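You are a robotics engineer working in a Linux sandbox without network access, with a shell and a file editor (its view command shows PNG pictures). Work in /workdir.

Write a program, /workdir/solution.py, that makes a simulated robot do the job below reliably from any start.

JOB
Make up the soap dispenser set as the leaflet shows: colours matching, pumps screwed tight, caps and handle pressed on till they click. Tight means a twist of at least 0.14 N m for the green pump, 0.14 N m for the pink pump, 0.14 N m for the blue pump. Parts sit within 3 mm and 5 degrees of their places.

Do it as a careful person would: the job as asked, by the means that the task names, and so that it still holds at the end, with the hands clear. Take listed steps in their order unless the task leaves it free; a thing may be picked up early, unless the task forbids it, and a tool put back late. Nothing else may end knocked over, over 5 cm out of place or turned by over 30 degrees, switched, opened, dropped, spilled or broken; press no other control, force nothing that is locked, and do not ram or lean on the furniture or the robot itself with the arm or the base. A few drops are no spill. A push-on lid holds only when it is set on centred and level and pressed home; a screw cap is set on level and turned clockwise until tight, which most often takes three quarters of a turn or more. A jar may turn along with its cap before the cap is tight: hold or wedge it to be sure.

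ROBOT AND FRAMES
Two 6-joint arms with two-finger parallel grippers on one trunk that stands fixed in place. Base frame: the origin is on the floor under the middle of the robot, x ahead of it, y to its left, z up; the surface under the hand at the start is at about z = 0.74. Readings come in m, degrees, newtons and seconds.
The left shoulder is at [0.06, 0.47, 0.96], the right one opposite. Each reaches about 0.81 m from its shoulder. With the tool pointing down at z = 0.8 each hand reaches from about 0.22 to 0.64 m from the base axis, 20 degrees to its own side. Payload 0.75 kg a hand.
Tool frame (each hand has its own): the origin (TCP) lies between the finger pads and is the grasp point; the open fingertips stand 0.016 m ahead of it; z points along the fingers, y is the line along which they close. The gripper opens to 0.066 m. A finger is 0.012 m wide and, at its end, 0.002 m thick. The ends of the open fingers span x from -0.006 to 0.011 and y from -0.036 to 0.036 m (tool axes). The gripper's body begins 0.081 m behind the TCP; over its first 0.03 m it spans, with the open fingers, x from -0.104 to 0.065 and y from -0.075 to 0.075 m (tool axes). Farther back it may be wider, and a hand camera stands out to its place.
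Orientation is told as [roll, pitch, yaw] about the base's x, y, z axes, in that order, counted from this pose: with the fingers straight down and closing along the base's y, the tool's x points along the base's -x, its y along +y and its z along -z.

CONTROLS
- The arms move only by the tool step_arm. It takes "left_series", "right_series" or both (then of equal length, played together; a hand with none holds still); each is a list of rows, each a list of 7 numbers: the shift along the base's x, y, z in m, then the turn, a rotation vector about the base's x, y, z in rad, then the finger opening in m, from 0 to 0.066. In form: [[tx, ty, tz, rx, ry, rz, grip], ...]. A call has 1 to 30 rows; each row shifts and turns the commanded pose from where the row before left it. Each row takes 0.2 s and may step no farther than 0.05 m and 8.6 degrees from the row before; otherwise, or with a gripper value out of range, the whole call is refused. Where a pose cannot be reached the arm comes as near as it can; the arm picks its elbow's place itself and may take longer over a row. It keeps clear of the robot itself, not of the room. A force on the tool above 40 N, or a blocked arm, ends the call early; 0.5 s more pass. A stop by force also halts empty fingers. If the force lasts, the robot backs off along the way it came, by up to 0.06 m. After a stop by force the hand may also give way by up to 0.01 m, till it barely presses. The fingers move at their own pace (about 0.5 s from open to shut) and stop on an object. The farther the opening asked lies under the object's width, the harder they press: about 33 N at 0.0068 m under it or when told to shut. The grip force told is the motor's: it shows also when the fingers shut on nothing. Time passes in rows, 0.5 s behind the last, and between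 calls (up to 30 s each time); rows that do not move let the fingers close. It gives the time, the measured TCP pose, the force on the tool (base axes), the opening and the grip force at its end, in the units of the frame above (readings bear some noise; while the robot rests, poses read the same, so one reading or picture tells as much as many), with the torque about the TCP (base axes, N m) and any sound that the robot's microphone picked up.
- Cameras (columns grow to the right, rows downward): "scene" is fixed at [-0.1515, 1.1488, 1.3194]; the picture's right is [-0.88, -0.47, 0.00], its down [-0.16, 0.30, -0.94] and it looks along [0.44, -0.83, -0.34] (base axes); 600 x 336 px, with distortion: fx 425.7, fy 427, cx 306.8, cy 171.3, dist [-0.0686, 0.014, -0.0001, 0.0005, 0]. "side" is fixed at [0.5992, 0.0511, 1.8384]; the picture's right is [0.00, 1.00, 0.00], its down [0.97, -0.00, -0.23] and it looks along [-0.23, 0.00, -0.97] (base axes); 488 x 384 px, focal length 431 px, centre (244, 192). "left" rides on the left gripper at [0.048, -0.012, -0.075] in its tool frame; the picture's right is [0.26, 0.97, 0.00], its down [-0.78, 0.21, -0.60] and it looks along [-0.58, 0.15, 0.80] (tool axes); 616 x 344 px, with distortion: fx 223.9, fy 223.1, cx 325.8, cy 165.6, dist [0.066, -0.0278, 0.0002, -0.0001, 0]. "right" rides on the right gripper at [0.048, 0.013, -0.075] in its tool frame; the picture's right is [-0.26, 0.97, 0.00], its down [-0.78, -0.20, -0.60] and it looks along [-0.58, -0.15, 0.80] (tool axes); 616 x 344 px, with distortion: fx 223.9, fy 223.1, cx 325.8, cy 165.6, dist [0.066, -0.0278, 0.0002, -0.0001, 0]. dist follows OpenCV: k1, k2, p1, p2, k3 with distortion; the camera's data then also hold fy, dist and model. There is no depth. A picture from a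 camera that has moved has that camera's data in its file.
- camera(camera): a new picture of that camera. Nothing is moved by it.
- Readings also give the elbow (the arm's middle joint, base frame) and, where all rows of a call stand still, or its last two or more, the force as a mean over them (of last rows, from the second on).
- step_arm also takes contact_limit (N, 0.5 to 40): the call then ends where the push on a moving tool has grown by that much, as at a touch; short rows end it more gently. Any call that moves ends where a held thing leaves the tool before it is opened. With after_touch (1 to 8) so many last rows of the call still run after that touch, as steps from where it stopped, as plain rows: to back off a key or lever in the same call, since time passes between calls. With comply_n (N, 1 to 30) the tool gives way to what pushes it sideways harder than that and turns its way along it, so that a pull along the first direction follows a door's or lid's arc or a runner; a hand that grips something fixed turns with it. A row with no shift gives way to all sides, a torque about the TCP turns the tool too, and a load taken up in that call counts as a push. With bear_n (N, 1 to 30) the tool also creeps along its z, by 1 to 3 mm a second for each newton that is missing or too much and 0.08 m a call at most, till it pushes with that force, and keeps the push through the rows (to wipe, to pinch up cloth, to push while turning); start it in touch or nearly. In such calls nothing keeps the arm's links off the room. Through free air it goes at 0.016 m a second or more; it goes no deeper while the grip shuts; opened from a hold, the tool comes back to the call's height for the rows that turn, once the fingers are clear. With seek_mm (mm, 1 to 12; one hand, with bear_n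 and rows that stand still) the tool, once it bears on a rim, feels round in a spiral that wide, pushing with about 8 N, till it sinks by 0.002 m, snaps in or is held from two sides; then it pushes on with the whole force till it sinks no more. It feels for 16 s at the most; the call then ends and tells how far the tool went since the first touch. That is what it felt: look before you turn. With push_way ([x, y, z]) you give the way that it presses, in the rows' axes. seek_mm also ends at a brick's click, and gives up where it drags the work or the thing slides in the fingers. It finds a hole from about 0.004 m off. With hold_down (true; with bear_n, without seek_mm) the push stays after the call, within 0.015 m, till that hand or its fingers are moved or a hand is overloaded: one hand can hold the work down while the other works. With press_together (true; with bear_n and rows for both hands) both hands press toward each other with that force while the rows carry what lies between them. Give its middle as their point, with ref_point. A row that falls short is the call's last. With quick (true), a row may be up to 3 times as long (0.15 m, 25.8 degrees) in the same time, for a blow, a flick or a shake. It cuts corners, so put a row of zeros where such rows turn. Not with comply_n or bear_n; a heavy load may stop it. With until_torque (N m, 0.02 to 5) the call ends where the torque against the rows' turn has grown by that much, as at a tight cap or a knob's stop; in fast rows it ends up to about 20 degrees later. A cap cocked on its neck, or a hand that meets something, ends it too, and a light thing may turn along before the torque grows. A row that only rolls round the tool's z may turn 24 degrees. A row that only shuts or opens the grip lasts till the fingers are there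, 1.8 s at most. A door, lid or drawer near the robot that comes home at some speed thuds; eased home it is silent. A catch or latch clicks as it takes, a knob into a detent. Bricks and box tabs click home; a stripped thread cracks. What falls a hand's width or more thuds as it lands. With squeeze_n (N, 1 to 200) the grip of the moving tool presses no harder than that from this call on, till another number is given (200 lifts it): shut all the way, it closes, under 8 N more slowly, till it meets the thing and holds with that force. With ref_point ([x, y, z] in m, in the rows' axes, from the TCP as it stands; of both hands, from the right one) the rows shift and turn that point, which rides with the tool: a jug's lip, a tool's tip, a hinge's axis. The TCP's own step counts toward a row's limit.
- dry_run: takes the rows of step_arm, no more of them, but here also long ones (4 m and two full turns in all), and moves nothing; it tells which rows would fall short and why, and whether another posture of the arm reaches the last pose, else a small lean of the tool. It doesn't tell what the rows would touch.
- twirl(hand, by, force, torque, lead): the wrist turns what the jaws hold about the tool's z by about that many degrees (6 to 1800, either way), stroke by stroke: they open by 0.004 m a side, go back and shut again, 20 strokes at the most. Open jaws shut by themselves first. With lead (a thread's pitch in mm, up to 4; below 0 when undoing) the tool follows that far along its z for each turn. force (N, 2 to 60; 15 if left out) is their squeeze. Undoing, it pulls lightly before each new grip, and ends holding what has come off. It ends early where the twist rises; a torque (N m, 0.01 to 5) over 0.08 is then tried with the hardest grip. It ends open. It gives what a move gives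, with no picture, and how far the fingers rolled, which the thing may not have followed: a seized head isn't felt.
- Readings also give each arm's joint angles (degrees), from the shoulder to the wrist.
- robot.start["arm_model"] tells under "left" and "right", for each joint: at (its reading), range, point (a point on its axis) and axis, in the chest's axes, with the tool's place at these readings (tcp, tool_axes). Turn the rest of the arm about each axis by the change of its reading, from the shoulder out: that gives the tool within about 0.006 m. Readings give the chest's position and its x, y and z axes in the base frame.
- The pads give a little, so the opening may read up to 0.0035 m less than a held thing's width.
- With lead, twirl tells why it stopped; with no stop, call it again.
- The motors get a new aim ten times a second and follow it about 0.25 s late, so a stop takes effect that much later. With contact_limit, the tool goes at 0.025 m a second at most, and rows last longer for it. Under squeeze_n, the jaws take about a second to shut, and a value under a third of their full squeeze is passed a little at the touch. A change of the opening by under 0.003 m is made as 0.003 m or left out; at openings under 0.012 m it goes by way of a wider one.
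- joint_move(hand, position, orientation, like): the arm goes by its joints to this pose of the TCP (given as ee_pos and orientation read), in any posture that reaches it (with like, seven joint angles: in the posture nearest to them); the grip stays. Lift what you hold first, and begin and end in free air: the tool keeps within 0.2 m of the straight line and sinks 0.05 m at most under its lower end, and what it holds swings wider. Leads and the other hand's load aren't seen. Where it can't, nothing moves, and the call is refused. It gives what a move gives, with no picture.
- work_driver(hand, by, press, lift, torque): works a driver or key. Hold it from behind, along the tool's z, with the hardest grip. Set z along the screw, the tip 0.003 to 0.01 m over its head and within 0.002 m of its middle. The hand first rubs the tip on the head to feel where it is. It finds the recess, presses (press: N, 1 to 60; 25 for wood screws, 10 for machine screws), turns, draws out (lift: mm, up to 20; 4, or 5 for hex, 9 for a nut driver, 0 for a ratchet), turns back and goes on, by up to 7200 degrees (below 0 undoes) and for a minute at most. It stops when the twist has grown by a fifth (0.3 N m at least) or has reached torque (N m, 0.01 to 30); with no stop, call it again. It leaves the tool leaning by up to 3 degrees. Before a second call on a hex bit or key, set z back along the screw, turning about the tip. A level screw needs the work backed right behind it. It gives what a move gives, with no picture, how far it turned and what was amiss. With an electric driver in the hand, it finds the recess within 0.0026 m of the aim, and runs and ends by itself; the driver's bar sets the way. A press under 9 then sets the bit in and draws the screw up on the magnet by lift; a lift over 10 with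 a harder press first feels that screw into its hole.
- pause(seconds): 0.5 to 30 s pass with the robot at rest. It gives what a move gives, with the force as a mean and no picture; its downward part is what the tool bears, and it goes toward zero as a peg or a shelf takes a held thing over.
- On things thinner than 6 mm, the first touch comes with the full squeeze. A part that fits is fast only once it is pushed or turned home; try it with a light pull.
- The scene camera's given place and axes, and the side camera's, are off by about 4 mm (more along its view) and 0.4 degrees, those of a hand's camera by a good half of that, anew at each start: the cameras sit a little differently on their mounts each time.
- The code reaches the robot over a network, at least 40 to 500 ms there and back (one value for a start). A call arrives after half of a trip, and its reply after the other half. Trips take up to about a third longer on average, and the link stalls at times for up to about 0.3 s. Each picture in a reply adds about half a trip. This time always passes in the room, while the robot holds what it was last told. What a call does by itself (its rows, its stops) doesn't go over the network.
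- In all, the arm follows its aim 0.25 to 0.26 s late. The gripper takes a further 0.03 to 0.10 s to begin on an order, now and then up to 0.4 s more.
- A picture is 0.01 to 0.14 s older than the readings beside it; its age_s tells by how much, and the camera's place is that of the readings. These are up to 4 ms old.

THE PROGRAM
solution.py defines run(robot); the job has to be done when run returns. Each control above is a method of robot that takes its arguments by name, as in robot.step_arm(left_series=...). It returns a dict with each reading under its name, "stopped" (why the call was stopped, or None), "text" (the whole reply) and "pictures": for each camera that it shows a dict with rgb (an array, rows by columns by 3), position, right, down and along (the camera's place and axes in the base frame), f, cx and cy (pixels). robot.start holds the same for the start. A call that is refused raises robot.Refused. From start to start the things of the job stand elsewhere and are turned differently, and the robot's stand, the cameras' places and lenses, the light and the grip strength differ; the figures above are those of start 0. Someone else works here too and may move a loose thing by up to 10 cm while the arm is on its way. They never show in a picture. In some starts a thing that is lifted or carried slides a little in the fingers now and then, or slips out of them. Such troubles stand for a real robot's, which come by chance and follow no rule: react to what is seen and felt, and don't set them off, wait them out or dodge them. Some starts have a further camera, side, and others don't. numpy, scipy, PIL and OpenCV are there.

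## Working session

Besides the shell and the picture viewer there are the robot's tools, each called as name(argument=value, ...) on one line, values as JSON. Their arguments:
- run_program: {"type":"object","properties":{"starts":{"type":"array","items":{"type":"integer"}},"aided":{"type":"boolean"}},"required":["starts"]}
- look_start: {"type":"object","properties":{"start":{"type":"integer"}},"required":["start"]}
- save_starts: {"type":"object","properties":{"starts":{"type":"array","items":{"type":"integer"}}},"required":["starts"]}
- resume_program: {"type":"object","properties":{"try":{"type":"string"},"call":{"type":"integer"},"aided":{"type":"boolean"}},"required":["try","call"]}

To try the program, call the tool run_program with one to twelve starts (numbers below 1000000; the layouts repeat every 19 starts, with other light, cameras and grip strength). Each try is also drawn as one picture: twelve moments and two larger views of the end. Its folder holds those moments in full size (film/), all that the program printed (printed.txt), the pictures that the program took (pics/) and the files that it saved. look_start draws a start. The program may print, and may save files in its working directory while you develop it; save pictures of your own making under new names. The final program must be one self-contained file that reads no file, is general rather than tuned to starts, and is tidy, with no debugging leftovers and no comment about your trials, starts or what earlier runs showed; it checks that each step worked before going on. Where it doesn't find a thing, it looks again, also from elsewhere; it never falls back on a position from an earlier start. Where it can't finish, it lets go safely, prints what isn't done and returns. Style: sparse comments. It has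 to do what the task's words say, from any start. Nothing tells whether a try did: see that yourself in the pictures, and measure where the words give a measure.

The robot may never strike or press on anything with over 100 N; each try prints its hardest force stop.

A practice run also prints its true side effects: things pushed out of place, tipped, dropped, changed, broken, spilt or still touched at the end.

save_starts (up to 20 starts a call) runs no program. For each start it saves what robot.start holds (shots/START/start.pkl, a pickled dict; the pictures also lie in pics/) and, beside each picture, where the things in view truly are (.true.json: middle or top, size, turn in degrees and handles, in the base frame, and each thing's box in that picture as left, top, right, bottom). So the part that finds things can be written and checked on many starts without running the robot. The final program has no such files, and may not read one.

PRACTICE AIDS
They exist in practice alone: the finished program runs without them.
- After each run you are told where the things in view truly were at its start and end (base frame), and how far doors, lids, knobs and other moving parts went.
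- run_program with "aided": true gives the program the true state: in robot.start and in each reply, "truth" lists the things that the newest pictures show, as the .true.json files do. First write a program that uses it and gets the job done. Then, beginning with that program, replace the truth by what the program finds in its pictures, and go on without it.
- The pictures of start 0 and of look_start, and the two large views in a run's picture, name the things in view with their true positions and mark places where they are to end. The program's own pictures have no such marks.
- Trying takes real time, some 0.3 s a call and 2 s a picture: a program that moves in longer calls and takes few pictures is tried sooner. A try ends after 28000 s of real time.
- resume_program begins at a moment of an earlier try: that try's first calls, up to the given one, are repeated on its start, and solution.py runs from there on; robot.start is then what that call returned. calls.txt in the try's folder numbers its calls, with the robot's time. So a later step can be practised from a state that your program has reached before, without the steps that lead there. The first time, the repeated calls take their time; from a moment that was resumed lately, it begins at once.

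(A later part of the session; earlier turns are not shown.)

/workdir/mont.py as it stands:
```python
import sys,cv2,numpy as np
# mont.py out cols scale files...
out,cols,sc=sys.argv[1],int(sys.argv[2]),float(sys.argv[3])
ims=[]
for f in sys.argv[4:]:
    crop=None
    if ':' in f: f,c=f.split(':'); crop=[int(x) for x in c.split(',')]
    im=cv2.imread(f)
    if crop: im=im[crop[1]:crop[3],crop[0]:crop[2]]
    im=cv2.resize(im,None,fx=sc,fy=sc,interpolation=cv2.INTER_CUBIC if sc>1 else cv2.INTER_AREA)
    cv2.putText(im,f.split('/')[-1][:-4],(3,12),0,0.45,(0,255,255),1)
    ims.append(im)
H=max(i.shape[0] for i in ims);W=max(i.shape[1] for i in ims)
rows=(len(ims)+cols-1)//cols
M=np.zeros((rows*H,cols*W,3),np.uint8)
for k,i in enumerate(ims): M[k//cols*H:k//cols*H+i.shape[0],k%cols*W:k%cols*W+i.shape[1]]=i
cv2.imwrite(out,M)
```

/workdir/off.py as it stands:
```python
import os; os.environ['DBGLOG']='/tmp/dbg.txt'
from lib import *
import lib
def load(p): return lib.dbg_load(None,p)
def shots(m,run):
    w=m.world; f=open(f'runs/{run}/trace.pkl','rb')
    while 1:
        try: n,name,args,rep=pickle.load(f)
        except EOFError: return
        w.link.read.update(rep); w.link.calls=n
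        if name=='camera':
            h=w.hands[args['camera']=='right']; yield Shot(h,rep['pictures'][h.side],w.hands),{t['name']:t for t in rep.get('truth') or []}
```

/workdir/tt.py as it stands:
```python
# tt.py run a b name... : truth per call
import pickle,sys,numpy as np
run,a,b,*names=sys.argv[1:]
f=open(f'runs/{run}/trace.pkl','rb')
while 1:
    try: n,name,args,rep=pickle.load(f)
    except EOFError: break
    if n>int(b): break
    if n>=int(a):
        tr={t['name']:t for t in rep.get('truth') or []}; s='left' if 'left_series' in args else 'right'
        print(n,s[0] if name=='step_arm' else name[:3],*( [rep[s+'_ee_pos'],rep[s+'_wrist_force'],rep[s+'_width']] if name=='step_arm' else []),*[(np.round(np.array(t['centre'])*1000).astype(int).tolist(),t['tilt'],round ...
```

```bash
cd /workdir && sed -n 316,332p runs/028_start53/log.txt | cut -c1-170; echo ...; sed -n 452,545p runs/028_start53/log.txt | grep -v "truth carrier" | cut -c1-170
```

```text
   settle [ 0.9 -0.1 -3.2 -0.3  0.1 -0.2]
   settle [ 0.3 -1.  -1.  -0.8  0.4 -0.2]
boss 0.0306 [ 0.69  0.41 25.5 ]
turned [-1.21 -3.16 25.25] [ 0.9  1.  11.2] [rel 275 dz 26 label 60 tilt 0 nozzle err -1]
wedge False 25.0 [rel 254 dz 26 label 58 tilt 5 nozzle err 22]
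wedge True 39.0 [rel 255 dz 25 label 56 tilt 5 nozzle err 23]
wedge True 42.0 [rel 255 dz 25 label 56 tilt 6 nozzle err 23]
   ! 327 ['stopped in row 5 (right hand): the held thing left the tool; the commanded pose is now the measured one']
fit 331 ['r'] boar:78/105 carr:68/78 tick:25/29 grbo:14/21 pibo:31/37 blbo:19/19 grpu:16/16 pipu:6/6 blpu:33/45 pica:31/41
confirm blue pump (np.int64(45), np.int64(33)) 0.5
  truth blue pump true [  0. -57.  85.] tilt 0 yaw -140.0 est-true [-0.2  0.2  0.2] lean 0.9
  truth carrier true [-5.  2. 17.] tilt 0 yaw -91.0 est-true [-0.2 -0.4 -0. ] lean 0.0
travel right 1 7 [ 263.56 -165.85  929.89] [ 1.26 -0.18 -1.21 -0.01 -0.24 -0.08]
fit 333 ['r'] boar:135/169 carr:48/48 tick:13/24 hand:38/51 pibo:23/31 blbo:36/42 grpu:20/23 pipu:48/51 blpu:51/56 pica:51/51
votes                                                 .+###########################################        
label 44 10 [rel 255 dz 26 label 55 tilt 0 nozzle err -53]
travel right 2 19 [264.77 -82.63 929.86] [ 0.09  0.57  0.34  0.12  0.25 -0.21]
...
fit 427 ['r'] boar:181/207 carr:44/44 tick:22/29 hand:53/58 pibo:9/9 blbo:31/31 pipu:5/5 grca:20/21 pica:45/45 blca:75/75
confirm blue cap (np.int64(75), np.int64(75)) 2.0
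  truth blue cap true [  0. -57. 135.] tilt 0 yaw 125.0 est-true [-0.8 -1.   0.7] lean 0.8
CHECKPOINT ticket 427 time 970.1 16:45:35
plan ticket 27 right tilt 15 
travel right 3 22 [452.02 -76.92 827.93] [ 0.15 -1.43 -1.19 -0.11  0.28 -0.4 ]
fit 429 ['r'] boar:103/137 carr:22/22 tick:42/61 hand:48/57
  truth ticket true [150.  20.  21.] tilt 0 yaw -90.0 est-true [ 0.   0.5 -0. ] lean 0.7
   settle [-0.3  2.  -7.8  0.1 -0.3  0.4]
   settle [ 0.3  1.2 -0.3  0.2 -0.4  0. ]
   settle [  0.3   1.2 -16.3   0.2  -0.4   0. ]
   settle [-0.7 -0.7 -4.3  0.1 -0.1  0.1]
   settle [-0.3 -0.6 -0.5 -0.  -0.   0.1]
gripped ticket 0.0022 30.2 [-0.54  0.83 -0.33  0.09  0.07 -0.11]
travel left 1 39 [ 300.  500. 1100.] [ 1.73  0.42 -1.35  0.33  0.21 -0.06]
travel right 3 27 [259.59 -81.17 863.68] [-1.29  0.7  -1.74 -0.08  0.02  0.23]
travel left 3 46 [  74.89   -1.28 1009.12] [ 0.32  0.4   1.58 -0.26 -0.07 -0.49]
fit 441 ['l', 'r'] boar:80/92 carr:70/75 tick:38/47 hand:28/35 grbo:17/33 pibo:27/42 blbo:2/43 grpu:7/7 pipu:13/14 blpu:5/11 grca:18/23 pica:8/10 blca:22/47
  truth ticket true [-41.   6.  72.] tilt 16 yaw -93.0 est-true [-1.6 -0.1  1.8] lean 15.5
   settle [-0.4 -5.7 -6.4 -0.2 -0.3 -0.3]
   settle [-0.5 -1.5 -1.6  0.3 -0.1 -0.1]
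   settle [  1.5  -1.5 -17.6   0.3  -0.1  -0.1]
   settle [ 1.1 -0.7 -3.   0.2 -0.  -0.2]
   settle [ 1.   0.2  0.9  0.2 -0.  -0.3]
   settle [-0.1 -0.9  2.5 -0.2  0.   0.2]
enter ticket [-0.81 -2.35 -6.13] [-0.5  0.   2. ]
lower ticket [ 0.07 -6.42 -2.19] [-2.  -8.2  4. ]
fit 449 ['l', 'r'] boar:63/80 carr:69/90 tick:11/45 hand:28/35 grbo:18/31 pibo:22/39 blbo:8/46 grpu:4/7 blpu:6/17 blca:6/10
fit 449 ['l', 'r'] boar:64/81 carr:72/98 tick:27/59 hand:28/35 grbo:18/31 pibo:25/39 blbo:7/46 grpu:3/6 blpu:6/17 blca:5/10
  truth ticket true [-40.   3.  36.] tilt 16 yaw -93.0 est-true [-3.7 -5.1  8.4] lean 6.6
corners [-4.86 29.19 15.03] [ -4.79 -40.22  20.13]
TROUBLE 451 the ticket does not go in
travel right 2 11 [260.16 -70.33 857.12] [-0.42 -4.44 -2.46 -0.29  0.24 -0.4 ]
travel left 1 1 [  76.32   -1.97 1010.16] [ 0.   -0.1  -0.   -0.02  0.   -0.  ]
fit 455 ['l', 'r'] boar:52/72 carr:13/79 tick:24/60 hand:21/32 grbo:1/32 pibo:9/41 blbo:0/41 grpu:2/7 pipu:0/12 blpu:0/10 grca:0/6 pica:0/38 blca:0/22
MISSING carrier
TROUBLE 455 the carrier has been moved
search carrier [(0.63, 7.0, -12.0, 0.0, 0), (0.61, 7.0, -16.0, 0.0, 0), (0.61, 8.0, -18.0, 0.0, 0)]
fit 455 ['l', 'r'] boar:54/62 carr:16/68 tick:25/65 hand:21/32 grbo:1/21 pibo:2/36 blbo:2/43 grpu:1/6 pipu:4/11 blpu:1/14 pica:0/43 blca:1/17
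fit 455 ['l', 'r'] boar:56/63 carr:13/76 tick:23/51 hand:21/32 grbo:1/21 pibo:4/37 blbo:9/40 grpu:1/6 pipu:5/11 blpu:10/14 grca:2/7 pica:2/46 blca:0/14
fit 455 ['l', 'r'] boar:55/62 carr:3/70 tick:24/64 hand:21/32 grbo:1/19 pibo:2/38 blbo:6/36 grpu:1/6 pipu:2/10 blpu:6/14 pica:0/44 blca:2/17
fit 455 ['l', 'r'] boar:54/62 carr:15/69 tick:25/65 hand:21/32 grbo:1/22 pibo:3/36 blbo:3/40 grpu:1/6 pipu:4/11 blpu:3/14 pica:0/44 blca:3/17
fit 455 ['l', 'r'] boar:54/64 carr:19/70 tick:25/65 hand:21/32 grbo:5/18 pibo:5/39 blbo:2/41 grpu:1/6 pipu:3/10 blpu:1/14 pica:0/43 blca:0/18
travel right 2 33 [ 300. -500. 1100.] [ 1.1   2.97  1.27 -0.36  0.02 -0.11]
travel left 1 14 [ 146.36   42.08 1064.06] [-0.49  1.3  -0.17  0.13 -0.06  0.11]
fit 459 ['l'] boar:125/173 hand:24/41
search carrier [(0.7, 7.0, -12.0, 0.0, 0), (0.68, 8.0, -8.0, 0.0, 0), (0.65, 7.0, -11.0, 0.0, 0)]
fit 459 ['l', 'r', 'l'] boar:180/218 carr:24/120 tick:25/65 hand:46/73 grbo:19/49 pibo:16/53 blbo:8/61 grpu:3/10 pipu:5/16 blpu:3/20 grca:3/32 pica:3/70 blca:3/41
fit 459 ['l', 'r', 'l'] boar:181/218 carr:27/120 tick:25/65 hand:46/73 grbo:20/50 pibo:16/57 blbo:8/62 grpu:5/10 pipu:3/15 blpu:3/20 grca:3/32 pica:2/70 blca:6/47
fit 459 ['l', 'r', 'l'] boar:181/218 carr:27/119 tick:25/65 hand:46/73 grbo:20/50 pibo:14/57 blbo:8/59 grpu:5/10 pipu:3/15 blpu:3/20 grca:3/30 pica:2/69 blca:7/46
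fit 459 ['l', 'r', 'l'] boar:180/218 carr:26/121 tick:25/65 hand:46/73 grbo:17/50 pibo:17/55 blbo:7/58 grpu:4/10 pipu:5/15 blpu:2/19 grca:4/32 pica:2/69 blca:2/42
fit 459 ['l', 'r', 'l'] boar:175/239 carr:60/129 tick:23/56 hand:45/73 grbo:15/48 pibo:18/64 blbo:13/66 grpu:5/14 pipu:3/14 blpu:4/17 grca:30/36 pica:27/63 blca:26/58
search carrier [(0.55, 2.0, -12.0, 0.0, 0), (0.49, 4.0, -9.0, 0.0, 0), (0.49, 3.0, -3.0, 0.0, 0)]
fit 459 ['r', 'l'] boar:125/183 carr:50/80 tick:18/37 hand:24/41 grbo:15/18 pibo:15/53 blbo:14/53 grpu:5/6 pipu:4/14 blpu:4/16 grca:11/23 pica:18/67 blca:23/55
fit 459 ['r', 'l'] boar:125/183 carr:48/79 tick:18/37 hand:24/41 grbo:15/18 pibo:15/53 blbo:14/54 grpu:5/6 pipu:4/12 blpu:3/16 grca:11/23 pica:17/65 blca:25/56
fit 459 ['r', 'l'] boar:135/190 carr:52/78 tick:18/37 hand:23/41 grbo:15/22 pibo:18/55 blbo:12/56 grpu:5/6 pipu:3/12 blpu:4/16 grca:28/28 pica:26/59 blca:25/57
fit 459 ['r', 'l'] boar:136/191 carr:52/78 tick:18/36 hand:23/41 grbo:15/23 pibo:18/53 blbo:12/56 grpu:5/6 pipu:3/12 blpu:4/16 grca:29/29 pica:25/60 blca:25/57
fit 459 ['r', 'l'] boar:135/190 carr:52/78 tick:18/36 hand:23/41 grbo:15/22 pibo:18/53 blbo:12/56 grpu:4/6 pipu:3/12 blpu:4/16 grca:28/28 pica:26/59 blca:25/56
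travel left 1 31 [ 300.  500. 1100.] [ 0.51  0.59 -0.19  0.02  0.42 -0.1 ]
travel right 3 55 [258.25 -72.25 858.61] [ 1.05  1.72  5.03  0.45 -0.24  0.01]
travel left 3 47 [107.42  44.58 916.76] [-0.06  0.09  0.91 -0.17 -0.2  -0.07]
fit 467 ['l', 'r'] boar:69/96 carr:42/42 tick:52/59 hand:24/28 grbo:26/37 pibo:40/42 blbo:10/40 grpu:10/10 pipu:13/14 blpu:10/15 grca:18/28 pica:34/37 blca:18/42
  truth ticket true [-35.   9.  75.] tilt 26 yaw -100.0 est-true [-2.3  1.   1.9] lean 25.6
   settle [-9.4 -3.2 -5.4  9.6  2.7  2.2]
   settle [ 1.  -0.9 -0.8  0.  -0.1 -0.4]
   settle [  3.   -0.9 -16.8   0.   -0.1  -0.4]
   settle [-0.2 -0.3 -2.9 -0.1  0.  -0.4]
   settle [-0.7  0.3  0.3 -0.2 -0.1  0.4]
   settle [-0.7 -0.7  0.4 -0.3  0.1 -0.1]
enter ticket [ 0.66 -0.89 -2.38] [-1.3 -2.8  8.9]
lower ticket [ 1.54 -4.75  2.24] [ -2.8 -11.3   9.1]
fit 475 ['l', 'r'] boar:64/79 carr:37/50 tick:21/42 hand:22/26 grbo:22/38 pibo:28/45 blbo:4/44 grpu:10/10 pipu:5/5 blpu:6/17 grca:18/28 pica:10/13 blca:4/14
  truth ticket true [-39.   8.  44.] tilt 12 yaw -95.0 est-true [-1.7 -0.   1. ] lean 11.2
corners [ 1.13 37.49 14.44] [ -0.2  -31.66  22.26]
TROUBLE 477 the ticket does not go in
travel right 3 30 [456.29 -60.95 848.42] [ 0.95 -0.44  0.35  0.03  0.02 -0.05]
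travel left 1 10 [241.75  90.93 929.32] [-1.97 -0.47  2.26 -0.18  0.13  0.  ]
fit 482 ['l', 'r'] boar:137/163 carr:40/45 tick:47/52 hand:25/51 grbo:36/48 pibo:13/21 blbo:9/14 grpu:10/11 pipu:7/8 blpu:5/5 grca:22/22
  truth ticket true [154.  25.  62.] tilt 12 yaw -91.0 est-true [-2.   0.4  1.3] lean 12.4
   settle [ -2.4  -0.  -10.   -0.6   1.1  -0.1]
   settle [-1.2  1.1 -2.2 -0.3  0.6  0. ]
   settle [-0.6 -0.4 -1.4 -0.6  0.5  0.1]
plan ticket 25 right tilt 15 
travel right 1 9 [452.15 -63.27 841.05] [ 0.59 -0.12 -0.64 -0.04 -0.18  0.26]
fit 490 ['r'] boar:94/116 carr:20/20 tick:16/62 hand:39/47
  truth ticket true [150.  18.  21.] tilt 0 yaw -90.0 est-true [-0.4  6.8  7.3] lean 13.0
   settle [ 0.  -0.8 -8.4  0.   0.2  2.6]
```

```bash
cd /workdir && ls runs/028_start53/ov | sed -n 44,70p | tr '\n' ' '; python3 mont.py m1.png 2 0.7 runs/028_start53/ov/0440l.jpg runs/028_start53/ov/0441r.jpg runs/028_start53/ov/0448l.jpg runs/028_start53/ov/0449r.jpg; python3 tt.py 028_start53 440 456 "ticket" "carrier" "blue bottle"
```

```text
0331r.jpg 0333r.jpg 0335r.jpg 0347r.jpg 0349r.jpg 0351r.jpg 0360l.jpg 0361r.jpg 0372r.jpg 0376l.jpg 0377r.jpg 0379r.jpg 0387l.jpg 0388r.jpg 0399r.jpg 0402l.jpg 0403r.jpg 0405r.jpg 0414l.jpg 0415r.jpg 0427r.jpg 0429r.jpg 0440l.jpg 0441r.jpg 0448l.jpg 0449r.jpg 0454l.jpg 440 cam ([269, -64, 821], 16, -93) ([305, -69, 766], 0, -91) ([310, -127, 808], 0, -90) 
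441 cam ([269, -64, 821], 16, -93) ([305, -69, 766], 0, -91) ([310, -127, 808], 0, -90) 
442 r [0.2617, -0.0808, 0.8542] [0.4, 1.4, 1.8] 0.0018 ([269, -68, 817], 16, -93) ([305, -69, 766], 0, -91) ([310, -127, 808], 0, -90) 
443 r [0.2617, -0.0816, 0.8396] [-0.4, 0.7, 1.9] 0.0018 ([270, -69, 802], 16, -93) ([305, -69, 766], 0, -91) ([310, -127, 808], 0, -90) 
444 r [0.2618, -0.0825, 0.8357] [0.1, 0.4, 2.4] 0.0018 ([270, -70, 798], 16, -93) ([305, -69, 766], 0, -91) ([310, -127, 808], 0, -90) 
445 r [0.2622, -0.0817, 0.8337] [-1.3, 0.3, 1.8] 0.0018 ([270, -69, 796], 16, -93) ([305, -69, 766], 0, -91) ([310, -127, 808], 0, -90) 
446 r [0.2614, -0.0845, 0.8259] [-0.5, 0.0, 2.0] 0.0018 ([269, -72, 789], 16, -93) ([305, -69, 766], 0, -91) ([310, -127, 808], 0, -90) 
447 r [0.2626, -0.0793, 0.8229] [-2.0, -8.2, 4.0] 0.0018 ([270, -68, 785], 16, -93) ([305, -69, 766], 0, -91) ([310, -127, 808], 0, -90) 
448 cam ([270, -68, 785], 16, -93) ([305, -69, 766], 0, -91) ([310, -127, 808], 0, -90) 
449 cam ([270, -67, 785], 16, -93) ([305, -68, 766], 0, -91) ([310, -127, 808], 0, -90) 
450 r [0.2624, -0.0788, 0.8227] [0.4, 2.9, 2.3] 0.0018 ([270, -67, 785], 16, -93) ([305, -68, 766], 0, -91) ([310, -127, 808], 0, -90) 
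451 r [0.2614, -0.0831, 0.8287] [0.5, 1.0, -6.9] 0.0018 ([268, -72, 791], 17, -93) ([303, -74, 769], 2, -92) ([309, -133, 810], 2, -90) 
452 r [0.2641, -0.0689, 0.8547] [-2.0, -6.9, -1.8] 0.0022 ([272, -64, 814], 25, -97) ([307, -72, 783], 9, -96) ([308, -137, 815], 9, -95) 
453 l [0.0735, -0.0095, 1.0089] [-0.7, 2.4, -0.1] 0.0655 ([272, -64, 814], 25, -97) ([307, -72, 781], 8, -95) ([310, -136, 815], 8, -94) 
454 cam ([272, -64, 814], 25, -97) ([307, -72, 781], 8, -95) ([311, -135, 815], 8, -94) 
455 cam ([272, -64, 814], 25, -97) ([307, -72, 781], 8, -95) ([312, -135, 815], 8, -94) 
456 r [0.3075, -0.499, 1.1001] [3.5, -0.1, 2.7] 0.0018 ([327, -495, 1061], 16, -179) ([304, -69, 766], 0, -94) ([306, -127, 808], 0, -92) 
```

View /workdir/m1.png

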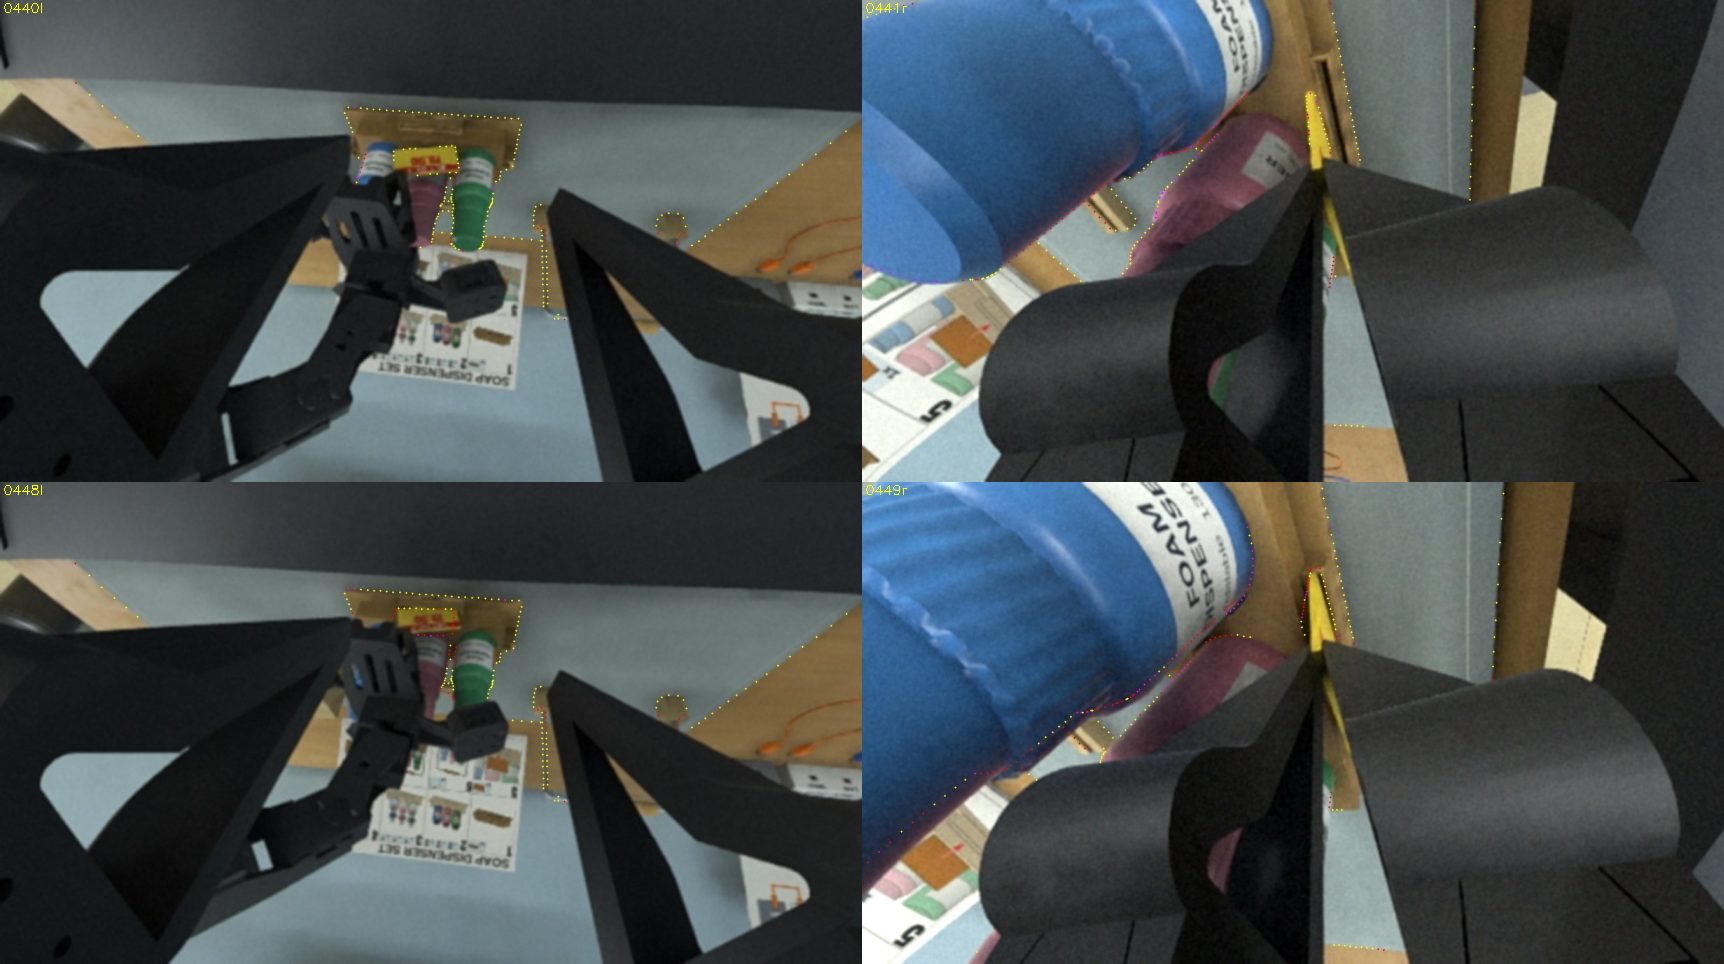

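```bash
cd /workdir && cat dev/p5_view.py; cat t34.py
```

```text
# ---------------------------------------------------------------- pictures

STUFFS = ["none", "board", "hole", "white", "grey", "steel", "wood", "ticket", "green", "pink", "blue"]
STUFF = {name: index for index, name in enumerate(STUFFS)}
BOARD_TINT = np.array([0.88, 1.0, 1.05])
# hue, its tolerance (degrees) and the least saturation, with the board taken as neutral
HUES = {"wood": (32, 20, 0.3), "ticket": (25, 45, 0.6), "green": (135, 40, 0.25),
        "pink": (342, 22, 0.22), "blue": (217, 28, 0.3)}


class View:
    """One picture, with a soft mask for each colour."""

    def __init__(self, picture, tint=BOARD_TINT):
        axes = np.array([picture["right"], picture["down"], picture["along"]], float).T
        u, _, v = np.linalg.svd(axes)
        self.told = pose(picture["position"], u @ v)
        self.focal = np.array([picture["f"], picture.get("fy", picture["f"])])
        self.centre = np.array([picture["cx"], picture["cy"]])
        self.dist = np.array(picture.get("dist", np.zeros(5)), float)
        self.raw = cv2.GaussianBlur(np.asarray(picture["rgb"], np.float32), (0, 0), 0.6)
        self.size = np.array(self.raw.shape[1::-1])
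        self.widest = 1.1 * np.sum((np.maximum(self.centre, self.size - self.centre) / self.focal) ** 2)
        self.clear = np.zeros(self.raw.shape[:2], np.float32)
        self.clear[2:-2, 2:-2] = 1
        self.depth = 2 * cv2.erode(self.clear, None)
        self.balance(tint)

    def balance(self, tint):
        rgb = self.raw / np.float32(tint / tint[1])
        self.rgb, self.light = rgb, rgb.mean(2)
        hue, saturation, value = cv2.split(cv2.cvtColor(cv2.GaussianBlur(rgb, (0, 0), 0.6), cv2.COLOR_RGB2HSV))
        saturation = saturation * value / (value + 6)
        self.saturation = saturation
        self.masks = {}
        for name, (middle, spread, least) in HUES.items():
            off = np.abs((hue - middle + 180) % 360 - 180)
            self.masks[name] = np.clip((spread - off) / 8 + 0.5, 0, 1) * np.clip((saturation - least) / 0.12 + 0.5, 0, 1)

    def neutral_tint(self):
        grey = (self.saturation < 0.22) & (self.light > 0.6 * np.median(self.light[self.clear > 0])) & (self.clear > 0)
        return np.median(self.raw[grey] / self.raw[grey][:, 1:2], 0) if grey.sum() > 3000 else BOARD_TINT

    def blank(self, image, camera, points, rim=4, value=0.0):
        """Fill the image where the convex body with these corners appears."""
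        if ((points - camera[:3, 3]) @ camera[:3, 2]).max() > 0.02:
            hull = cv2.convexHull(np.int32(np.round(self.project(camera, points))))
            cv2.fillConvexPoly(image, hull, value)
            cv2.polylines(image, [hull], True, value, rim)

    def hide(self, camera, bodies):
        """Note where, and from what distance on, convex bodies block the sight."""
        for points in sorted(bodies, key=lambda points: -norm(points - camera[:3, 3]).min()):
            self.blank(self.clear, camera, points)
            self.blank(self.depth, camera, points, 6, norm(points - camera[:3, 3]).min() - 0.02)

    def project(self, camera, points):
        local = (np.asarray(points) - camera[:3, 3]) @ camera[:3, :3]
        depth = np.maximum(local[..., 2], 1e-4)
        x, y = local[..., 0] / depth, local[..., 1] / depth
        r2 = x * x + y * y
        k1, k2, p1, p2, _ = self.dist
        near = np.minimum(r2, self.widest)
        scale = 1 + k1 * near + k2 * near ** 2
        inside = r2 < self.widest
        flat = np.stack([x * scale + inside * (2 * p1 * x * y + p2 * (r2 + 2 * x * x)),
                         y * scale + inside * (2 * p2 * x * y + p1 * (r2 + 2 * y * y))], -1)
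        return np.clip(flat * self.focal + self.centre, -9000, 9000)

    def rays(self, camera, pixels):
        K = np.array([[self.focal[0], 0, self.centre[0]], [0, self.focal[1], self.centre[1]], [0, 0, 1]])
        flat = cv2.undistortPoints(np.asarray(pixels, float).reshape(-1, 1, 2), K, self.dist).reshape(-1, 2)
        return unit(np.c_[flat, np.ones(len(flat))]) @ camera[:3, :3].T


def sample(image, pixels):
    flat = np.float32(pixels).reshape(-1, 2)
    grid = np.zeros((len(flat) // 1024 + 1, 1024, 2), np.float32)
    grid.reshape(-1, 2)[:len(flat)] = flat
    values = cv2.remap(image, grid, None, cv2.INTER_LINEAR).reshape(-1, *image.shape[2:])
    return values[:len(flat)].reshape(np.shape(pixels)[:-1] + image.shape[2:])


def cast(placed, eye, rays):
    """Index and distance of the first solid on each ray; placed lists (owner, solid, pose)."""
    first, depth = np.full(len(rays), -1), np.full(len(rays), np.inf)
    for index, (_, solid, T) in enumerate(placed):
        to_middle = T[:3, 3] - eye
        outside = to_middle @ to_middle - solid.reach ** 2
        near = np.flatnonzero(rays @ to_middle > np.sqrt(outside)) if outside > 0 else np.arange(len(rays))
        if len(near):
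            t = solid.hit(-to_middle @ T[:3, :3], rays[near] @ T[:3, :3])
            closer = t < depth[near]
            first[near[closer]], depth[near[closer]] = index, t[closer]
    return first, depth


class Edges:
    """Sample points on the visible outlines, with the stuff expected on either side."""

    def __init__(self, view, camera, placed, spacing=4.0):
        eye, focal = camera[:3, 3], view.focal[0]
        points, normals, solids = [np.zeros((0, 3))], [np.zeros((0, 3))], [np.zeros(0, int)]
        for index, (_, solid, T) in enumerate(placed):
            to_middle = T[:3, 3] - eye
            if solid.traced and to_middle @ camera[:3, 2] > 0.45 * norm(to_middle) - solid.reach:
                step = spacing * max(norm(to_middle), 0.08) / focal * (2 if solid.stuff == "board" else 1)
                p, t = solid.outline(-to_middle @ T[:3, :3], step)
                p = apply(T, p)
                n = unit(np.cross(t @ T[:3, :3].T, p - eye))
                points.append(p)
                normals.append(n * np.sign(-n @ to_middle)[:, None])
                solids.append(np.full(len(p), index))
        self.point, self.normal, self.solid = np.vstack(points), np.vstack(normals), np.hstack(solids)
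        self.keep(sample(view.depth, view.project(camera, self.point)) > norm(self.point - eye))
        reach = norm(self.point - eye)
        rays = (self.point - eye) / reach[:, None]
        offsets = np.array([-1.8, -0.15, 0.15, 2.5]) / focal
        first, depth = cast(placed, eye, (rays + offsets[:, None, None] * self.normal).reshape(-1, 3))
        first, depth = first.reshape(4, -1), depth.reshape(4, -1)
        stuffs = np.array([STUFF[solid.stuff] for _, solid, _ in placed] + [0])
        self.inner, self.outer = stuffs[self.solid], stuffs[first[2]]
        self.keep((stuffs[first[0]] == self.inner) & (stuffs[first[1]] == self.inner)
                  & (np.abs(depth[1] - reach) < 8 * MM) & (depth[2] > reach - 2 * MM)
                  & (self.outer != self.inner) & (stuffs[first[3]] == self.outer))

    def keep(self, which):
        for name, values in vars(self).items():
            setattr(self, name, values[which])

    def measure(self, view, camera, span):
        """Find each edge within span pixels; shift is the angle from the model to it along the normal."""
        eye = camera[:3, 3]
        reach = norm(self.point - eye)[:, None]
        pixel = view.project(camera, self.point)
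        across = view.project(camera, self.point + 1e-3 * reach * self.normal) - pixel
        along = unit(view.project(camera, self.point + 1e-3 * np.cross(self.normal, self.point - eye)) - pixel)
        self.per_pixel = 1e-3 / np.maximum(norm(across), 1e-6)
        span = np.broadcast_to(span, len(pixel))
        half = int(2 * np.max(span, initial=1)) + 6
        steps = np.arange(-half, half + 1) / 2
        line = pixel[:, None] + steps[:, None] * unit(across)[:, None]
        band = line + np.array([-1.2, 0, 1.2])[:, None, None, None] * along[:, None]
        inside, outside = slice(0, -8), slice(8, None)
        rgb = sample(view.rgb, band).mean(0)
        level = (rgb[:, inside] + rgb[:, outside]).mean(2) / 2 + 8
        change = rgb[:, 6:-2] - rgb[:, 2:-6]
        lighter = change.mean(2)
        hole = self.inner == STUFF["hole"]
        slope = np.where(hole[:, None], lighter, norm(change - 0.6 * lighter[..., None]))
        fits = np.ones_like(slope)
        plain = self.inner < STUFF["wood"]
        for name in HUES:
            for sign, rows in ((1, self.inner == STUFF[name]), (-1, plain & (self.outer == STUFF[name]))):
                if name == "wood" and sign < 0:
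                    rows = rows | (self.inner == STUFF["board"])
                if rows.any():
                    mask = sample(view.masks[name], band[:, rows]).mean(0)
                    fits[rows] = np.where(hole[rows, None], mask[:, outside], sign * (mask[:, inside] - mask[:, outside]))
        clear = sample(view.depth, line) > reach
        strength = slope / level
        # A steel rod has no colour of its own, so its edge counts only together with the one across it.
        rod = self.inner == STUFF["steel"]
        twin = sample(view.rgb, band[:, rod] - (across * ROD / reach)[rod, None]).mean(0)
        twin = twin[:, 6:-2] - twin[:, 2:-6]
        twin = norm(twin - 0.6 * twin.mean(2, keepdims=True)) / level[rod]
        strength[rod] = np.minimum(np.sqrt(strength[rod] * twin), 2 * twin)
        peak = np.zeros_like(slope, bool)
        peak[:, 1:-1] = (slope[:, 1:-1] >= slope[:, :-2]) & (slope[:, 1:-1] > slope[:, 2:])
        steps = steps[4:-4]
        usable = peak & clear[:, inside] & clear[:, outside] & (fits > 0.3) & (strength > 0.07)
        usable &= np.abs(steps) <= span[:, None]
        score = usable * np.abs(strength) * fits * np.exp(-(steps / span[:, None]) ** 2)
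        best = np.clip(score.argmax(1), 1, len(steps) - 2)
        rows = np.arange(len(best))
        a, b, c = (slope[rows, best + k] for k in (-1, 0, 1))
        self.found = score[rows, best] > 0
        self.shift = self.found * (steps[best] + 0.25 * (a - c) / np.minimum(a - 2 * b + c, -1e-6)) * self.per_pixel


def fit_mount(view, nominal, width, guess):
    """The camera's place on its gripper, from the fingers' edges in the picture, and how well they fit."""
    points, tangents, middles = [], [], []
    for side in (1, -1):
        for a, b, shares in FINGER_EDGES:
            a, b, middle = ((np.array(p) * MM + EY * width / 2) * (1, side, 1) for p in (a, b, (2, 6, -7)))
            points += [a + share * (b - a) for share in shares]
            tangents += [b - a] * len(shares)
            middles += [middle] * len(shares)
    points, offset, prior = np.array(points), np.r_[guess, 0, 0, 0], np.diag(spread(2.3, 0.23) ** -2.0)
    rows, ground = np.arange(len(points)), 0.7 * np.median(view.light[:view.size[1] // 3])
    for span in (25, 20, 12, 8, 5, 3, 3):
        camera = nudge(nominal, offset)
        pixel = view.project(camera, points)
        along = unit(view.project(camera, points + 1e-3 * np.array(tangents)) - pixel)
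        across = along[:, ::-1] * (1, -1)
        across *= np.sign(((pixel - view.project(camera, middles)) * across).sum(1))[:, None]
        steps = np.arange(-2 * span - 3, 2 * span + 4) / 2
        line = pixel[:, None] + steps[:, None] * across[:, None]
        light = np.mean([sample(view.light, line + k * along[:, None]) for k in (-1.5, 0, 1.5)], 0)
        rise = light[:, 4:] - light[:, :-4]
        contrast = (np.minimum(light[:, 4:], ground) - light[:, :-4]) / ground * (light[:, :-4] > 1)
        best = np.clip(contrast.argmax(1), 1, rise.shape[1] - 2)
        for _ in range(3):
            best = np.minimum(best + (rise[rows, best + 1] > rise[rows, best]), rise.shape[1] - 2)
        a, b, c = (rise[rows, best + k] for k in (-1, 0, 1))
        miss = steps[best + 2] + np.clip(0.25 * (a - c) / np.minimum(a - 2 * b + c, -1e-6), -0.5, 0.5)
        weight = (contrast[rows, best] > 0.15) / (1 + (4 * miss / span) ** 2) ** 2
        J = np.array([((view.project(nudge(nominal, offset + e * 1e-5), points) - pixel) * across).sum(1) * 1e5
                      for e in np.eye(6)])
        offset += np.linalg.solve(J * weight @ J.T + prior, J @ (weight * miss) - prior @ offset)
    return nudge(nominal, offset), weight @ contrast[rows, best]
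from off import *
import re,glob
lib.dbg_fit=lambda *a:None
rows=[]
for run in sys.argv[1:]:
    L=open(f'runs/{run}/log.txt').read().split('\n'); calls={}
    for i,l in enumerate(L):
        if l.startswith('CHECKPOINT'): col=l.split()[1]
        if l.startswith('votes'): calls[int(L[i-1].split()[1])]=col,int(re.search(r'label (-?\d+) tilt',L[i+1])[1])
    cks=sorted(int(s.split('_')[-1][:-4]) for s in glob.glob(f'runs/{run}/ck_*.pkl'))
    f=open(f'runs/{run}/trace.pkl','rb'); read={}
    while 1:
        try: n,name,args,rep=pickle.load(f)
        except EOFError: break
        read.update(rep)
        if n in calls and abs(calls[n][1])<25:
            j=load(f'{run}/ck_{min(c for c in cks if c>=n)}.pkl'); w=j.world; w.link.read.update(read); h=w.hands[args['camera']=='right']; s=Shot(h,rep['pictures'][h.side],w.hands)
            j.stir(); w.fit([s]); b=w.bottles[calls[n][0]]; v=s.view; cam=s.camera
            out=np.c_[np.cos(AZIMUTHS),np.sin(AZIMUTHS),0*AZIMUTHS]; pts=apply(b.place(),out*24.7*MM+np.linspace(50,70,5)[:,None,None]*EZ*MM)
            tw=out[:,:2]@unit(apply(inv(b.place()),cam[:3,3])[:2])>np.cos(45*DEG); sat=sample(v.saturation,v.project(cam,pts))
            d=np.abs(wrap(AZIMUTHS-np.pi-calls[n][1]*DEG))/DEG
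            a,c=sat[:,tw&(d<50)],sat[:,tw&(d>64)]
            print(run[4:],n,calls[n],'label',np.percentile(a,[50,95]).round(2) if a.size else '','bare',np.percentile(c,[5,50]).round(2) if c.size else '')
```

```bash
cd /workdir && for s in 39 44 47 48 50 51; do echo == $s; awk '/CHECKPOINT ticket/{p=1} /CHECKPOINT handle/{p=0} p' runs/028_start$s/log.txt | grep -v "settle\|travel\|truth carrier\|CHECK" | sed -E 's/ (boar|hand|grpu|pipu|blpu):[0-9/]+//g' | tail -n +1 | awk 'NR==1||NR>4' | cut -c1-150; done
```

```text
== 39
plan ticket 28 right tilt 15 
fit 469 ['l', 'r'] carr:89/90 tick:40/54 grbo:21/28 pibo:36/46 blbo:5/41 grca:23/30 pica:16/25 blca:21/51
  truth ticket true [-43.   3.  72.] tilt 16 yaw -93.0 est-true [-1.1  0.1  0.4] lean 15.5
enter ticket [-0.58  0.06 -5.55] [-0.9  1.4  2.4]
lower ticket [ 0.11 -4.55 -0.68] [-3.7 -7.2  2.8]
fit 476 ['l', 'r'] carr:87/90 tick:19/53 grbo:20/30 pibo:16/45 blbo:2/45 grca:21/30 pica:13/16 blca:0/13
  truth ticket true [-41.   3.  39.] tilt 16 yaw -93.0 est-true [-0.3 -0.3  0.4] lean 15.4
corners [ 0.42 32.08  5.49] [ -2.23 -35.75  20.87]
fit 479 ['l'] carr:63/67 tick:13/19 grbo:19/26 pibo:16/22 grca:21/30 pica:11/25
confirm ticket (np.int64(19), np.int64(13)) -0.0
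  truth ticket true [-38.   1.  27.] tilt 0 yaw -91.0 est-true [ 0.6 -1.2 -0. ] lean 0.3
== 44
plan ticket 29 right tilt 15 
fit 484 ['l', 'r'] carr:86/87 tick:32/55 grbo:23/30 pibo:29/49 blbo:9/48 grca:18/26 pica:14/19 blca:27/51
  truth ticket true [-48.   3.  74.] tilt 16 yaw -92.0 est-true [ 0.4 -1.5 -0.2] lean 16.0
enter ticket [ 0.37  0.8  -5.68] [0.7 1.5 2.2]
lower ticket [ 1.11 -2.98 -0.6 ] [-5.3 -7.8  4.1]
fit 491 ['l', 'r'] carr:84/84 tick:15/50 grbo:23/30 pibo:21/38 blbo:4/58 grca:20/24 pica:10/15 blca:0/13
  truth ticket true [-45.   3.  39.] tilt 16 yaw -92.0 est-true [ 0.6 -0.9  0.2] lean 15.7
corners [ 1.68 33.25  5.17] [ -1.29 -34.52  20.74]
fit 494 ['l'] carr:60/60 tick:15/21 grbo:22/29 pibo:18/20 blbo:2/9 grca:18/26 pica:13/14
confirm ticket (np.int64(21), np.int64(15)) -0.2
  truth ticket true [-41.  -2.  27.] tilt 0 yaw -90.0 est-true [-0.4 -0.5 -0.2] lean 0.4
== 47
plan ticket 51 right tilt 18 
fit 505 ['l', 'r'] carr:83/85 tick:49/65 grbo:31/40 pibo:36/40 blbo:2/37 grca:19/22 pica:10/12 blca:29/61
  truth ticket true [-40.   7.  76.] tilt 15 yaw -92.0 est-true [ 0.  -1.  -0.3] lean 14.9
enter ticket [ 0.62 -2.6  -6.15] [1.5 1.6 2.1]
lower ticket [ 1.31 -7.33 -2.38] [-4.1 -8.3  1.9]
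fit 514 ['l', 'r'] carr:80/85 tick:22/54 grbo:32/41 pibo:20/23 blbo:18/51 grca:17/22 pica:10/10 blca:0/20
  truth ticket true [-42.   2.  38.] tilt 16 yaw -93.0 est-true [ 0.3 -0.5 -0.4] lean 16.5
corners [ 1.71 28.22  3.1 ] [ -1.07 -39.29  19.8 ]
fit 517 ['l'] carr:70/75 tick:10/26 grbo:32/41 pibo:21/22 blbo:1/11 grca:19/22 pica:13/14
confirm ticket (np.int64(26), np.int64(10)) 2.0
  truth ticket true [-39.   2.  34.] tilt 12 yaw -91.0 est-true [ 0.3 -0.1 -5. ] lean 0.3
== 48
plan ticket 27 right tilt 15 
fit 476 ['l', 'r'] carr:64/70 tick:45/49 grbo:19/27 pibo:33/43 blbo:8/44 grca:16/19 pica:5/7 blca:26/51
  truth ticket true [-42.   5.  72.] tilt 17 yaw -94.0 est-true [ 0.6  0.  -0.9] lean 17.5
enter ticket [ 0.17  1.03 -3.79] [1.5 2.1 2. ]
lower ticket [ 1.02 -1.8  -0.78] [-1.6 -7.5  0.8]
fit 489 ['l', 'r'] carr:67/82 tick:26/49 grbo:18/29 pibo:14/35 blbo:4/42 blca:4/10
  truth ticket true [-41.   9.  40.] tilt 16 yaw -94.0 est-true [-0.6 -1.  -0.9] lean 15.9
corners [ 0.21 33.58  4.67] [ -2.22 -33.99  21.19]
fit 492 ['l'] carr:42/47 tick:9/14 grbo:18/28 pibo:11/14 grca:15/19 pica:6/11
confirm ticket (np.int64(14), np.int64(9)) 1.0
  truth ticket true [-37.   4.  27.] tilt 5 yaw -93.0 est-true [-0.4 -0.5  1. ] lean 0.4
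== 50
plan ticket 82 right tilt 30 
fit 495 ['l', 'r'] carr:82/82 tick:57/75 grbo:30/39 pibo:33/49 blbo:6/36 grca:34/34 pica:19/23 blca:7/48
  truth ticket true [-48.   7.  75.] tilt 21 yaw -94.0 est-true [ 0.6 -0.7 -0.6] lean 20.5
enter ticket [ 0.32  0.19 -4.85] [0.1 2.4 2.4]
lower ticket [ 0.88 -2.54 -0.36] [-5.5 -7.5  2.4]
fit 502 ['l', 'r'] carr:80/93 tick:31/68 grbo:30/39 pibo:39/59 blbo:9/47 grca:31/33 pica:18/20 blca:1/15
  truth ticket true [-45.   9.  42.] tilt 21 yaw -94.0 est-true [ 1.  -0.3 -0. ] lean 21.0
corners [ 1.78 33.43  5.1 ] [ -2.27 -32.29  27.66]
fit 505 ['l'] carr:60/61 tick:14/22 grbo:30/39 pibo:20/20 blbo:6/17 grca:33/33 pica:17/18
confirm ticket (np.int64(22), np.int64(14)) -0.4
  truth ticket true [-41.   2.  27.] tilt 0 yaw -91.0 est-true [ 0.5 -0.3 -0.4] lean 0.2
== 51
plan ticket 27 left tilt 15 
fit 479 ['l', 'r'] carr:71/71 tick:40/46 grbo:0/35 pibo:22/41 blbo:18/36 grca:5/50 pica:8/11 blca:22/23
  truth ticket true [-44.  -2.  74.] tilt 16 yaw -88.0 est-true [ 0.2 -0.  -0.2] lean 15.9
enter ticket [ 0.4   0.31 -4.09] [-0.3 -1.2  1.9]
lower ticket [ 0.75  2.42 -0.1 ] [-1.8  5.8  2.5]
fit 486 ['l', 'r'] carr:69/73 tick:19/50 grbo:0/42 pibo:14/44 blbo:18/29 grca:0/12 pica:1/8
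  truth ticket true [-44.  -3.  40.] tilt 16 yaw -89.0 est-true [ 0.  -0.3 -0.1] lean 16.4
corners [  1.15 -33.45   5.64] [-1.27 34.17 21.95]
fit 489 ['r'] carr:45/47 tick:6/13 pibo:14/15 blbo:18/29 blca:18/19
confirm ticket (np.int64(13), np.int64(6)) -0.5
  truth ticket true [-41.   2.  27.] tilt 0 yaw -91.0 est-true [ 1.2 -0.7 -0.5] lean 0.2
fit 494 ['l', 'r'] carr:115/128 tick:13/28 grbo:49/79 pibo:27/32 blbo:23/41 grca:54/58 pica:34/35 blca:25/32
confirm ticket (np.int64(28), np.int64(13)) -0.6
  truth ticket true [-41.   2.  27.] tilt 0 yaw -91.0 est-true [ 0.5 -0.5 -0.6] lean 0.3
```

```bash
cd /workdir && sed -n 545,1215p runs/028_start53/log.txt | grep -v "truth carrier\|settle\|travel\|search" | sed -E 's/ (boar|hand|grpu|pipu|blpu|grbo|pibo|blbo|grca|pica|blca|carr):[0-9/]+//g' | sed -E "s/\[('[lr]'(, )?)+\]//" | awk '/^fit/{printf "%s:%s ", $2,$3; f=1; next} {if(f)print ""; f=0; print}' | cut -c1-260 | head -60
```

```text
gripped ticket 0.0 23.3 [ 0.6   0.38 -1.06  0.1  -0.09 -0.01]
502: 502:tick:4/20 505: 505:tick:9/29 507: 507:tick:17/47 507:tick:8/24 509: 509:tick:17/54 509:tick:8/27 512: 512:tick:26/73 512:tick:8/32 514: 514:tick:33/90 
  truth ticket true [150.  18.  21.] tilt 0 yaw -90.0 est-true [-0.8  0.7  7.3] lean 13.0
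plan ticket 26 right tilt 15 
517:tick:22/63 
  truth ticket true [150.  18.  21.] tilt 0 yaw -90.0 est-true [-0.7 -0.7  7.3] lean 13.0
gripped ticket 0.0 23.4 [-0.4  -0.15 -1.78 -0.17  0.27  0.02]
527: 527:tick:6/19 529: 529:tick:13/39 531: 531:tick:15/49 531:tick:11/31 533: 533:tick:15/55 533:tick:5/11 535: 535:tick:14/52 535: 537: 537:tick:22/67 537:tick:10/18 
  truth ticket true [150.  18.  21.] tilt 0 yaw -90.0 est-true [-3.7 -3.4  7.3] lean 13.0
plan ticket 26 right tilt 15 
539:tick:20/54 
  truth ticket true [150.  18.  21.] tilt 0 yaw -90.0 est-true [-2.2 -5.7  7.3] lean 13.0
gripped ticket 0.0 23.4 [ 0.52  0.49 -0.57 -0.55 -0.28 -0.05]
548: 548:tick:1/16 551: 551:tick:13/34 553: 553:tick:16/48 553:tick:15/32 
  truth ticket true [150.  18.  21.] tilt 0 yaw -90.0 est-true [-2.6 -1.6  7.3] lean 13.0
plan ticket 26 right tilt 15 
555:tick:25/56 
  truth ticket true [150.  18.  21.] tilt 0 yaw -90.0 est-true [-1.5 -4.5  7.3] lean 13.0
gripped ticket 0.0 23.4 [ 0.12 -1.18 -1.59 -0.06  0.24  0.13]
564: 564:tick:0/5 567: 567:tick:0/13 569: 569:tick:8/31 569:tick:8/25 571: 571:tick:11/43 571:tick:11/29 573: 573:tick:13/59 573:tick:9/31 576: 576:tick:15/66 576:tick:5/25 578: 578:tick:23/75 578:tick:5/13 580: 580:tick:22/76 580:tick:4/9 582: 582:tick:29/86 
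TROUBLE 584 the ticket was not found
584:tick:29/88 584:tick:8/16 586: 586:tick:37/108 586:tick:13/23 
  truth ticket true [150.  18.  21.] tilt 0 yaw -90.0 est-true [-4.7 -1.2  7.4] lean 13.0
plan ticket 26 right tilt 15 
588:tick:34/67 
  truth ticket true [150.  18.  21.] tilt 0 yaw -90.0 est-true [-2.7 -5.3  7.3] lean 13.0
gripped ticket 0.0 23.5 [-0.19 -1.22 -3.26 -0.05  0.12 -0.1 ]
598: 598:tick:5/22 600: 600:tick:11/33 602: 602:tick:17/53 602:tick:11/32 604: 604:tick:21/60 604:tick:11/25 606: 606:tick:28/79 606:tick:8/25 608: 608:tick:30/90 608:tick:8/30 610: 610:tick:25/98 610:tick:0/7 614: 614:tick:27/101 614:tick:1/7 616: 616:tick:37
TROUBLE 618 the ticket was not found
618:tick:39/141 618:tick:13/38 620: 620:tick:44/148 620:tick:7/25 622: 622:tick:55/168 622:tick:13/29 
  truth ticket true [150.  18.  21.] tilt 0 yaw -90.0 est-true [-4.5 -5.7  7.4] lean 13.0
plan ticket 26 right tilt 15 
624:tick:21/54 
  truth ticket true [150.  18.  21.] tilt 0 yaw -90.0 est-true [-2.4 -7.4  7.4] lean 13.0
gripped ticket 0.0 21.4 [ 0.02  0.08  0.53  0.17  0.07 -0.03]
632: 632:tick:4/19 634: 634:tick:8/30 637: 637:tick:12/41 637:tick:6/24 640: 640:tick:19/57 640:tick:8/26 642: 642:tick:19/73 642:tick:12/34 644: 644:tick:19/74 644:tick:3/17 646: 646:tick:20/79 646:tick:1/5 648: 648:tick:31/98 648:tick:11/22 
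  truth ticket true [150.  18.  21.] tilt 0 yaw -90.0 est-true [-5.6 -6.9  7.4] lean 13.0
plan ticket 26 right tilt 15 
650:tick:37/67 
  truth ticket true [150.  18.  21.] tilt 0 yaw -90.0 est-true [-2.4 -7.7  7.4] lean 13.0
gripped ticket 0.0 22.9 [ 0.51  0.38 -1.09  0.22 -0.06 -0.01]
660: 660:tick:0/17 662: 662:tick:5/11 664: 664:tick:5/21 664:tick:5/21 666: 666:tick:6/33 666:tick:0/19 669: 669:tick:6/39 669:tick:0/17 673: 673:tick:10/46 673:tick:2/5 676: 676:tick:11/52 676:tick:2/13 679: 679:tick:10/58 679:tick:1/19 682: 682:tick:16/75 68
TROUBLE 684 the ticket was not found
684:tick:15/83 684:tick:8/19 686: 686:tick:14/95 686:tick:1/6 688: 688:tick:23/98 688:tick:9/18 
  truth ticket true [150.  18.  21.] tilt 0 yaw -90.0 est-true [-4.9 -4.9  7.4] lean 13.0
plan ticket 26 right tilt 15 
691:tick:33/67 
  truth ticket true [150.  18.  21.] tilt 0 yaw -90.0 est-true [-2.6 -7.7  7.4] lean 13.0
gripped ticket 0.0 21.1 [-0.73 -1.62 -3.5   0.11  0.17 -0.62]
700: 700:tick:1/13 702: 702:tick:1/17 704: 704:tick:7/26 704:tick:8/19 706: 706:tick:10/43 706:tick:11/31 708: 708:tick:11/51 708:tick:3/12 710: 710:tick:10/47 710:tick:0/5 713: 713:tick:10/50 713:tick:0/5 715: 715:tick:21/71 715:tick:11/16 
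  truth ticket true [150.  18.  21.] tilt 0 yaw -90.0 est-true [-7.1 -6.6  7.4] lean 13.0
plan ticket 26 right tilt 15 
717:tick:35/66 
  truth ticket true [150.  18.  21.] tilt 0 yaw -90.0 est-true [-2.9 -8.4  7.4] lean 13.0
gripped ticket 0.0 23.6 [-0.28  1.07 -0.32  0.31  0.93  0.39]
726: 726:tick:2/9 728: 728:tick:8/25 730: 730:tick:17/42 
  truth ticket true [150.  18.  21.] tilt 0 yaw -90.0 est-true [-1.6 -2.   7.4] lean 13.0
plan ticket 27 right tilt 15 
733:tick:30/69 
  truth ticket true [150.  18.  21.] tilt 0 yaw -90.0 est-true [-1.6 -6.1  7.4] lean 13.0
```

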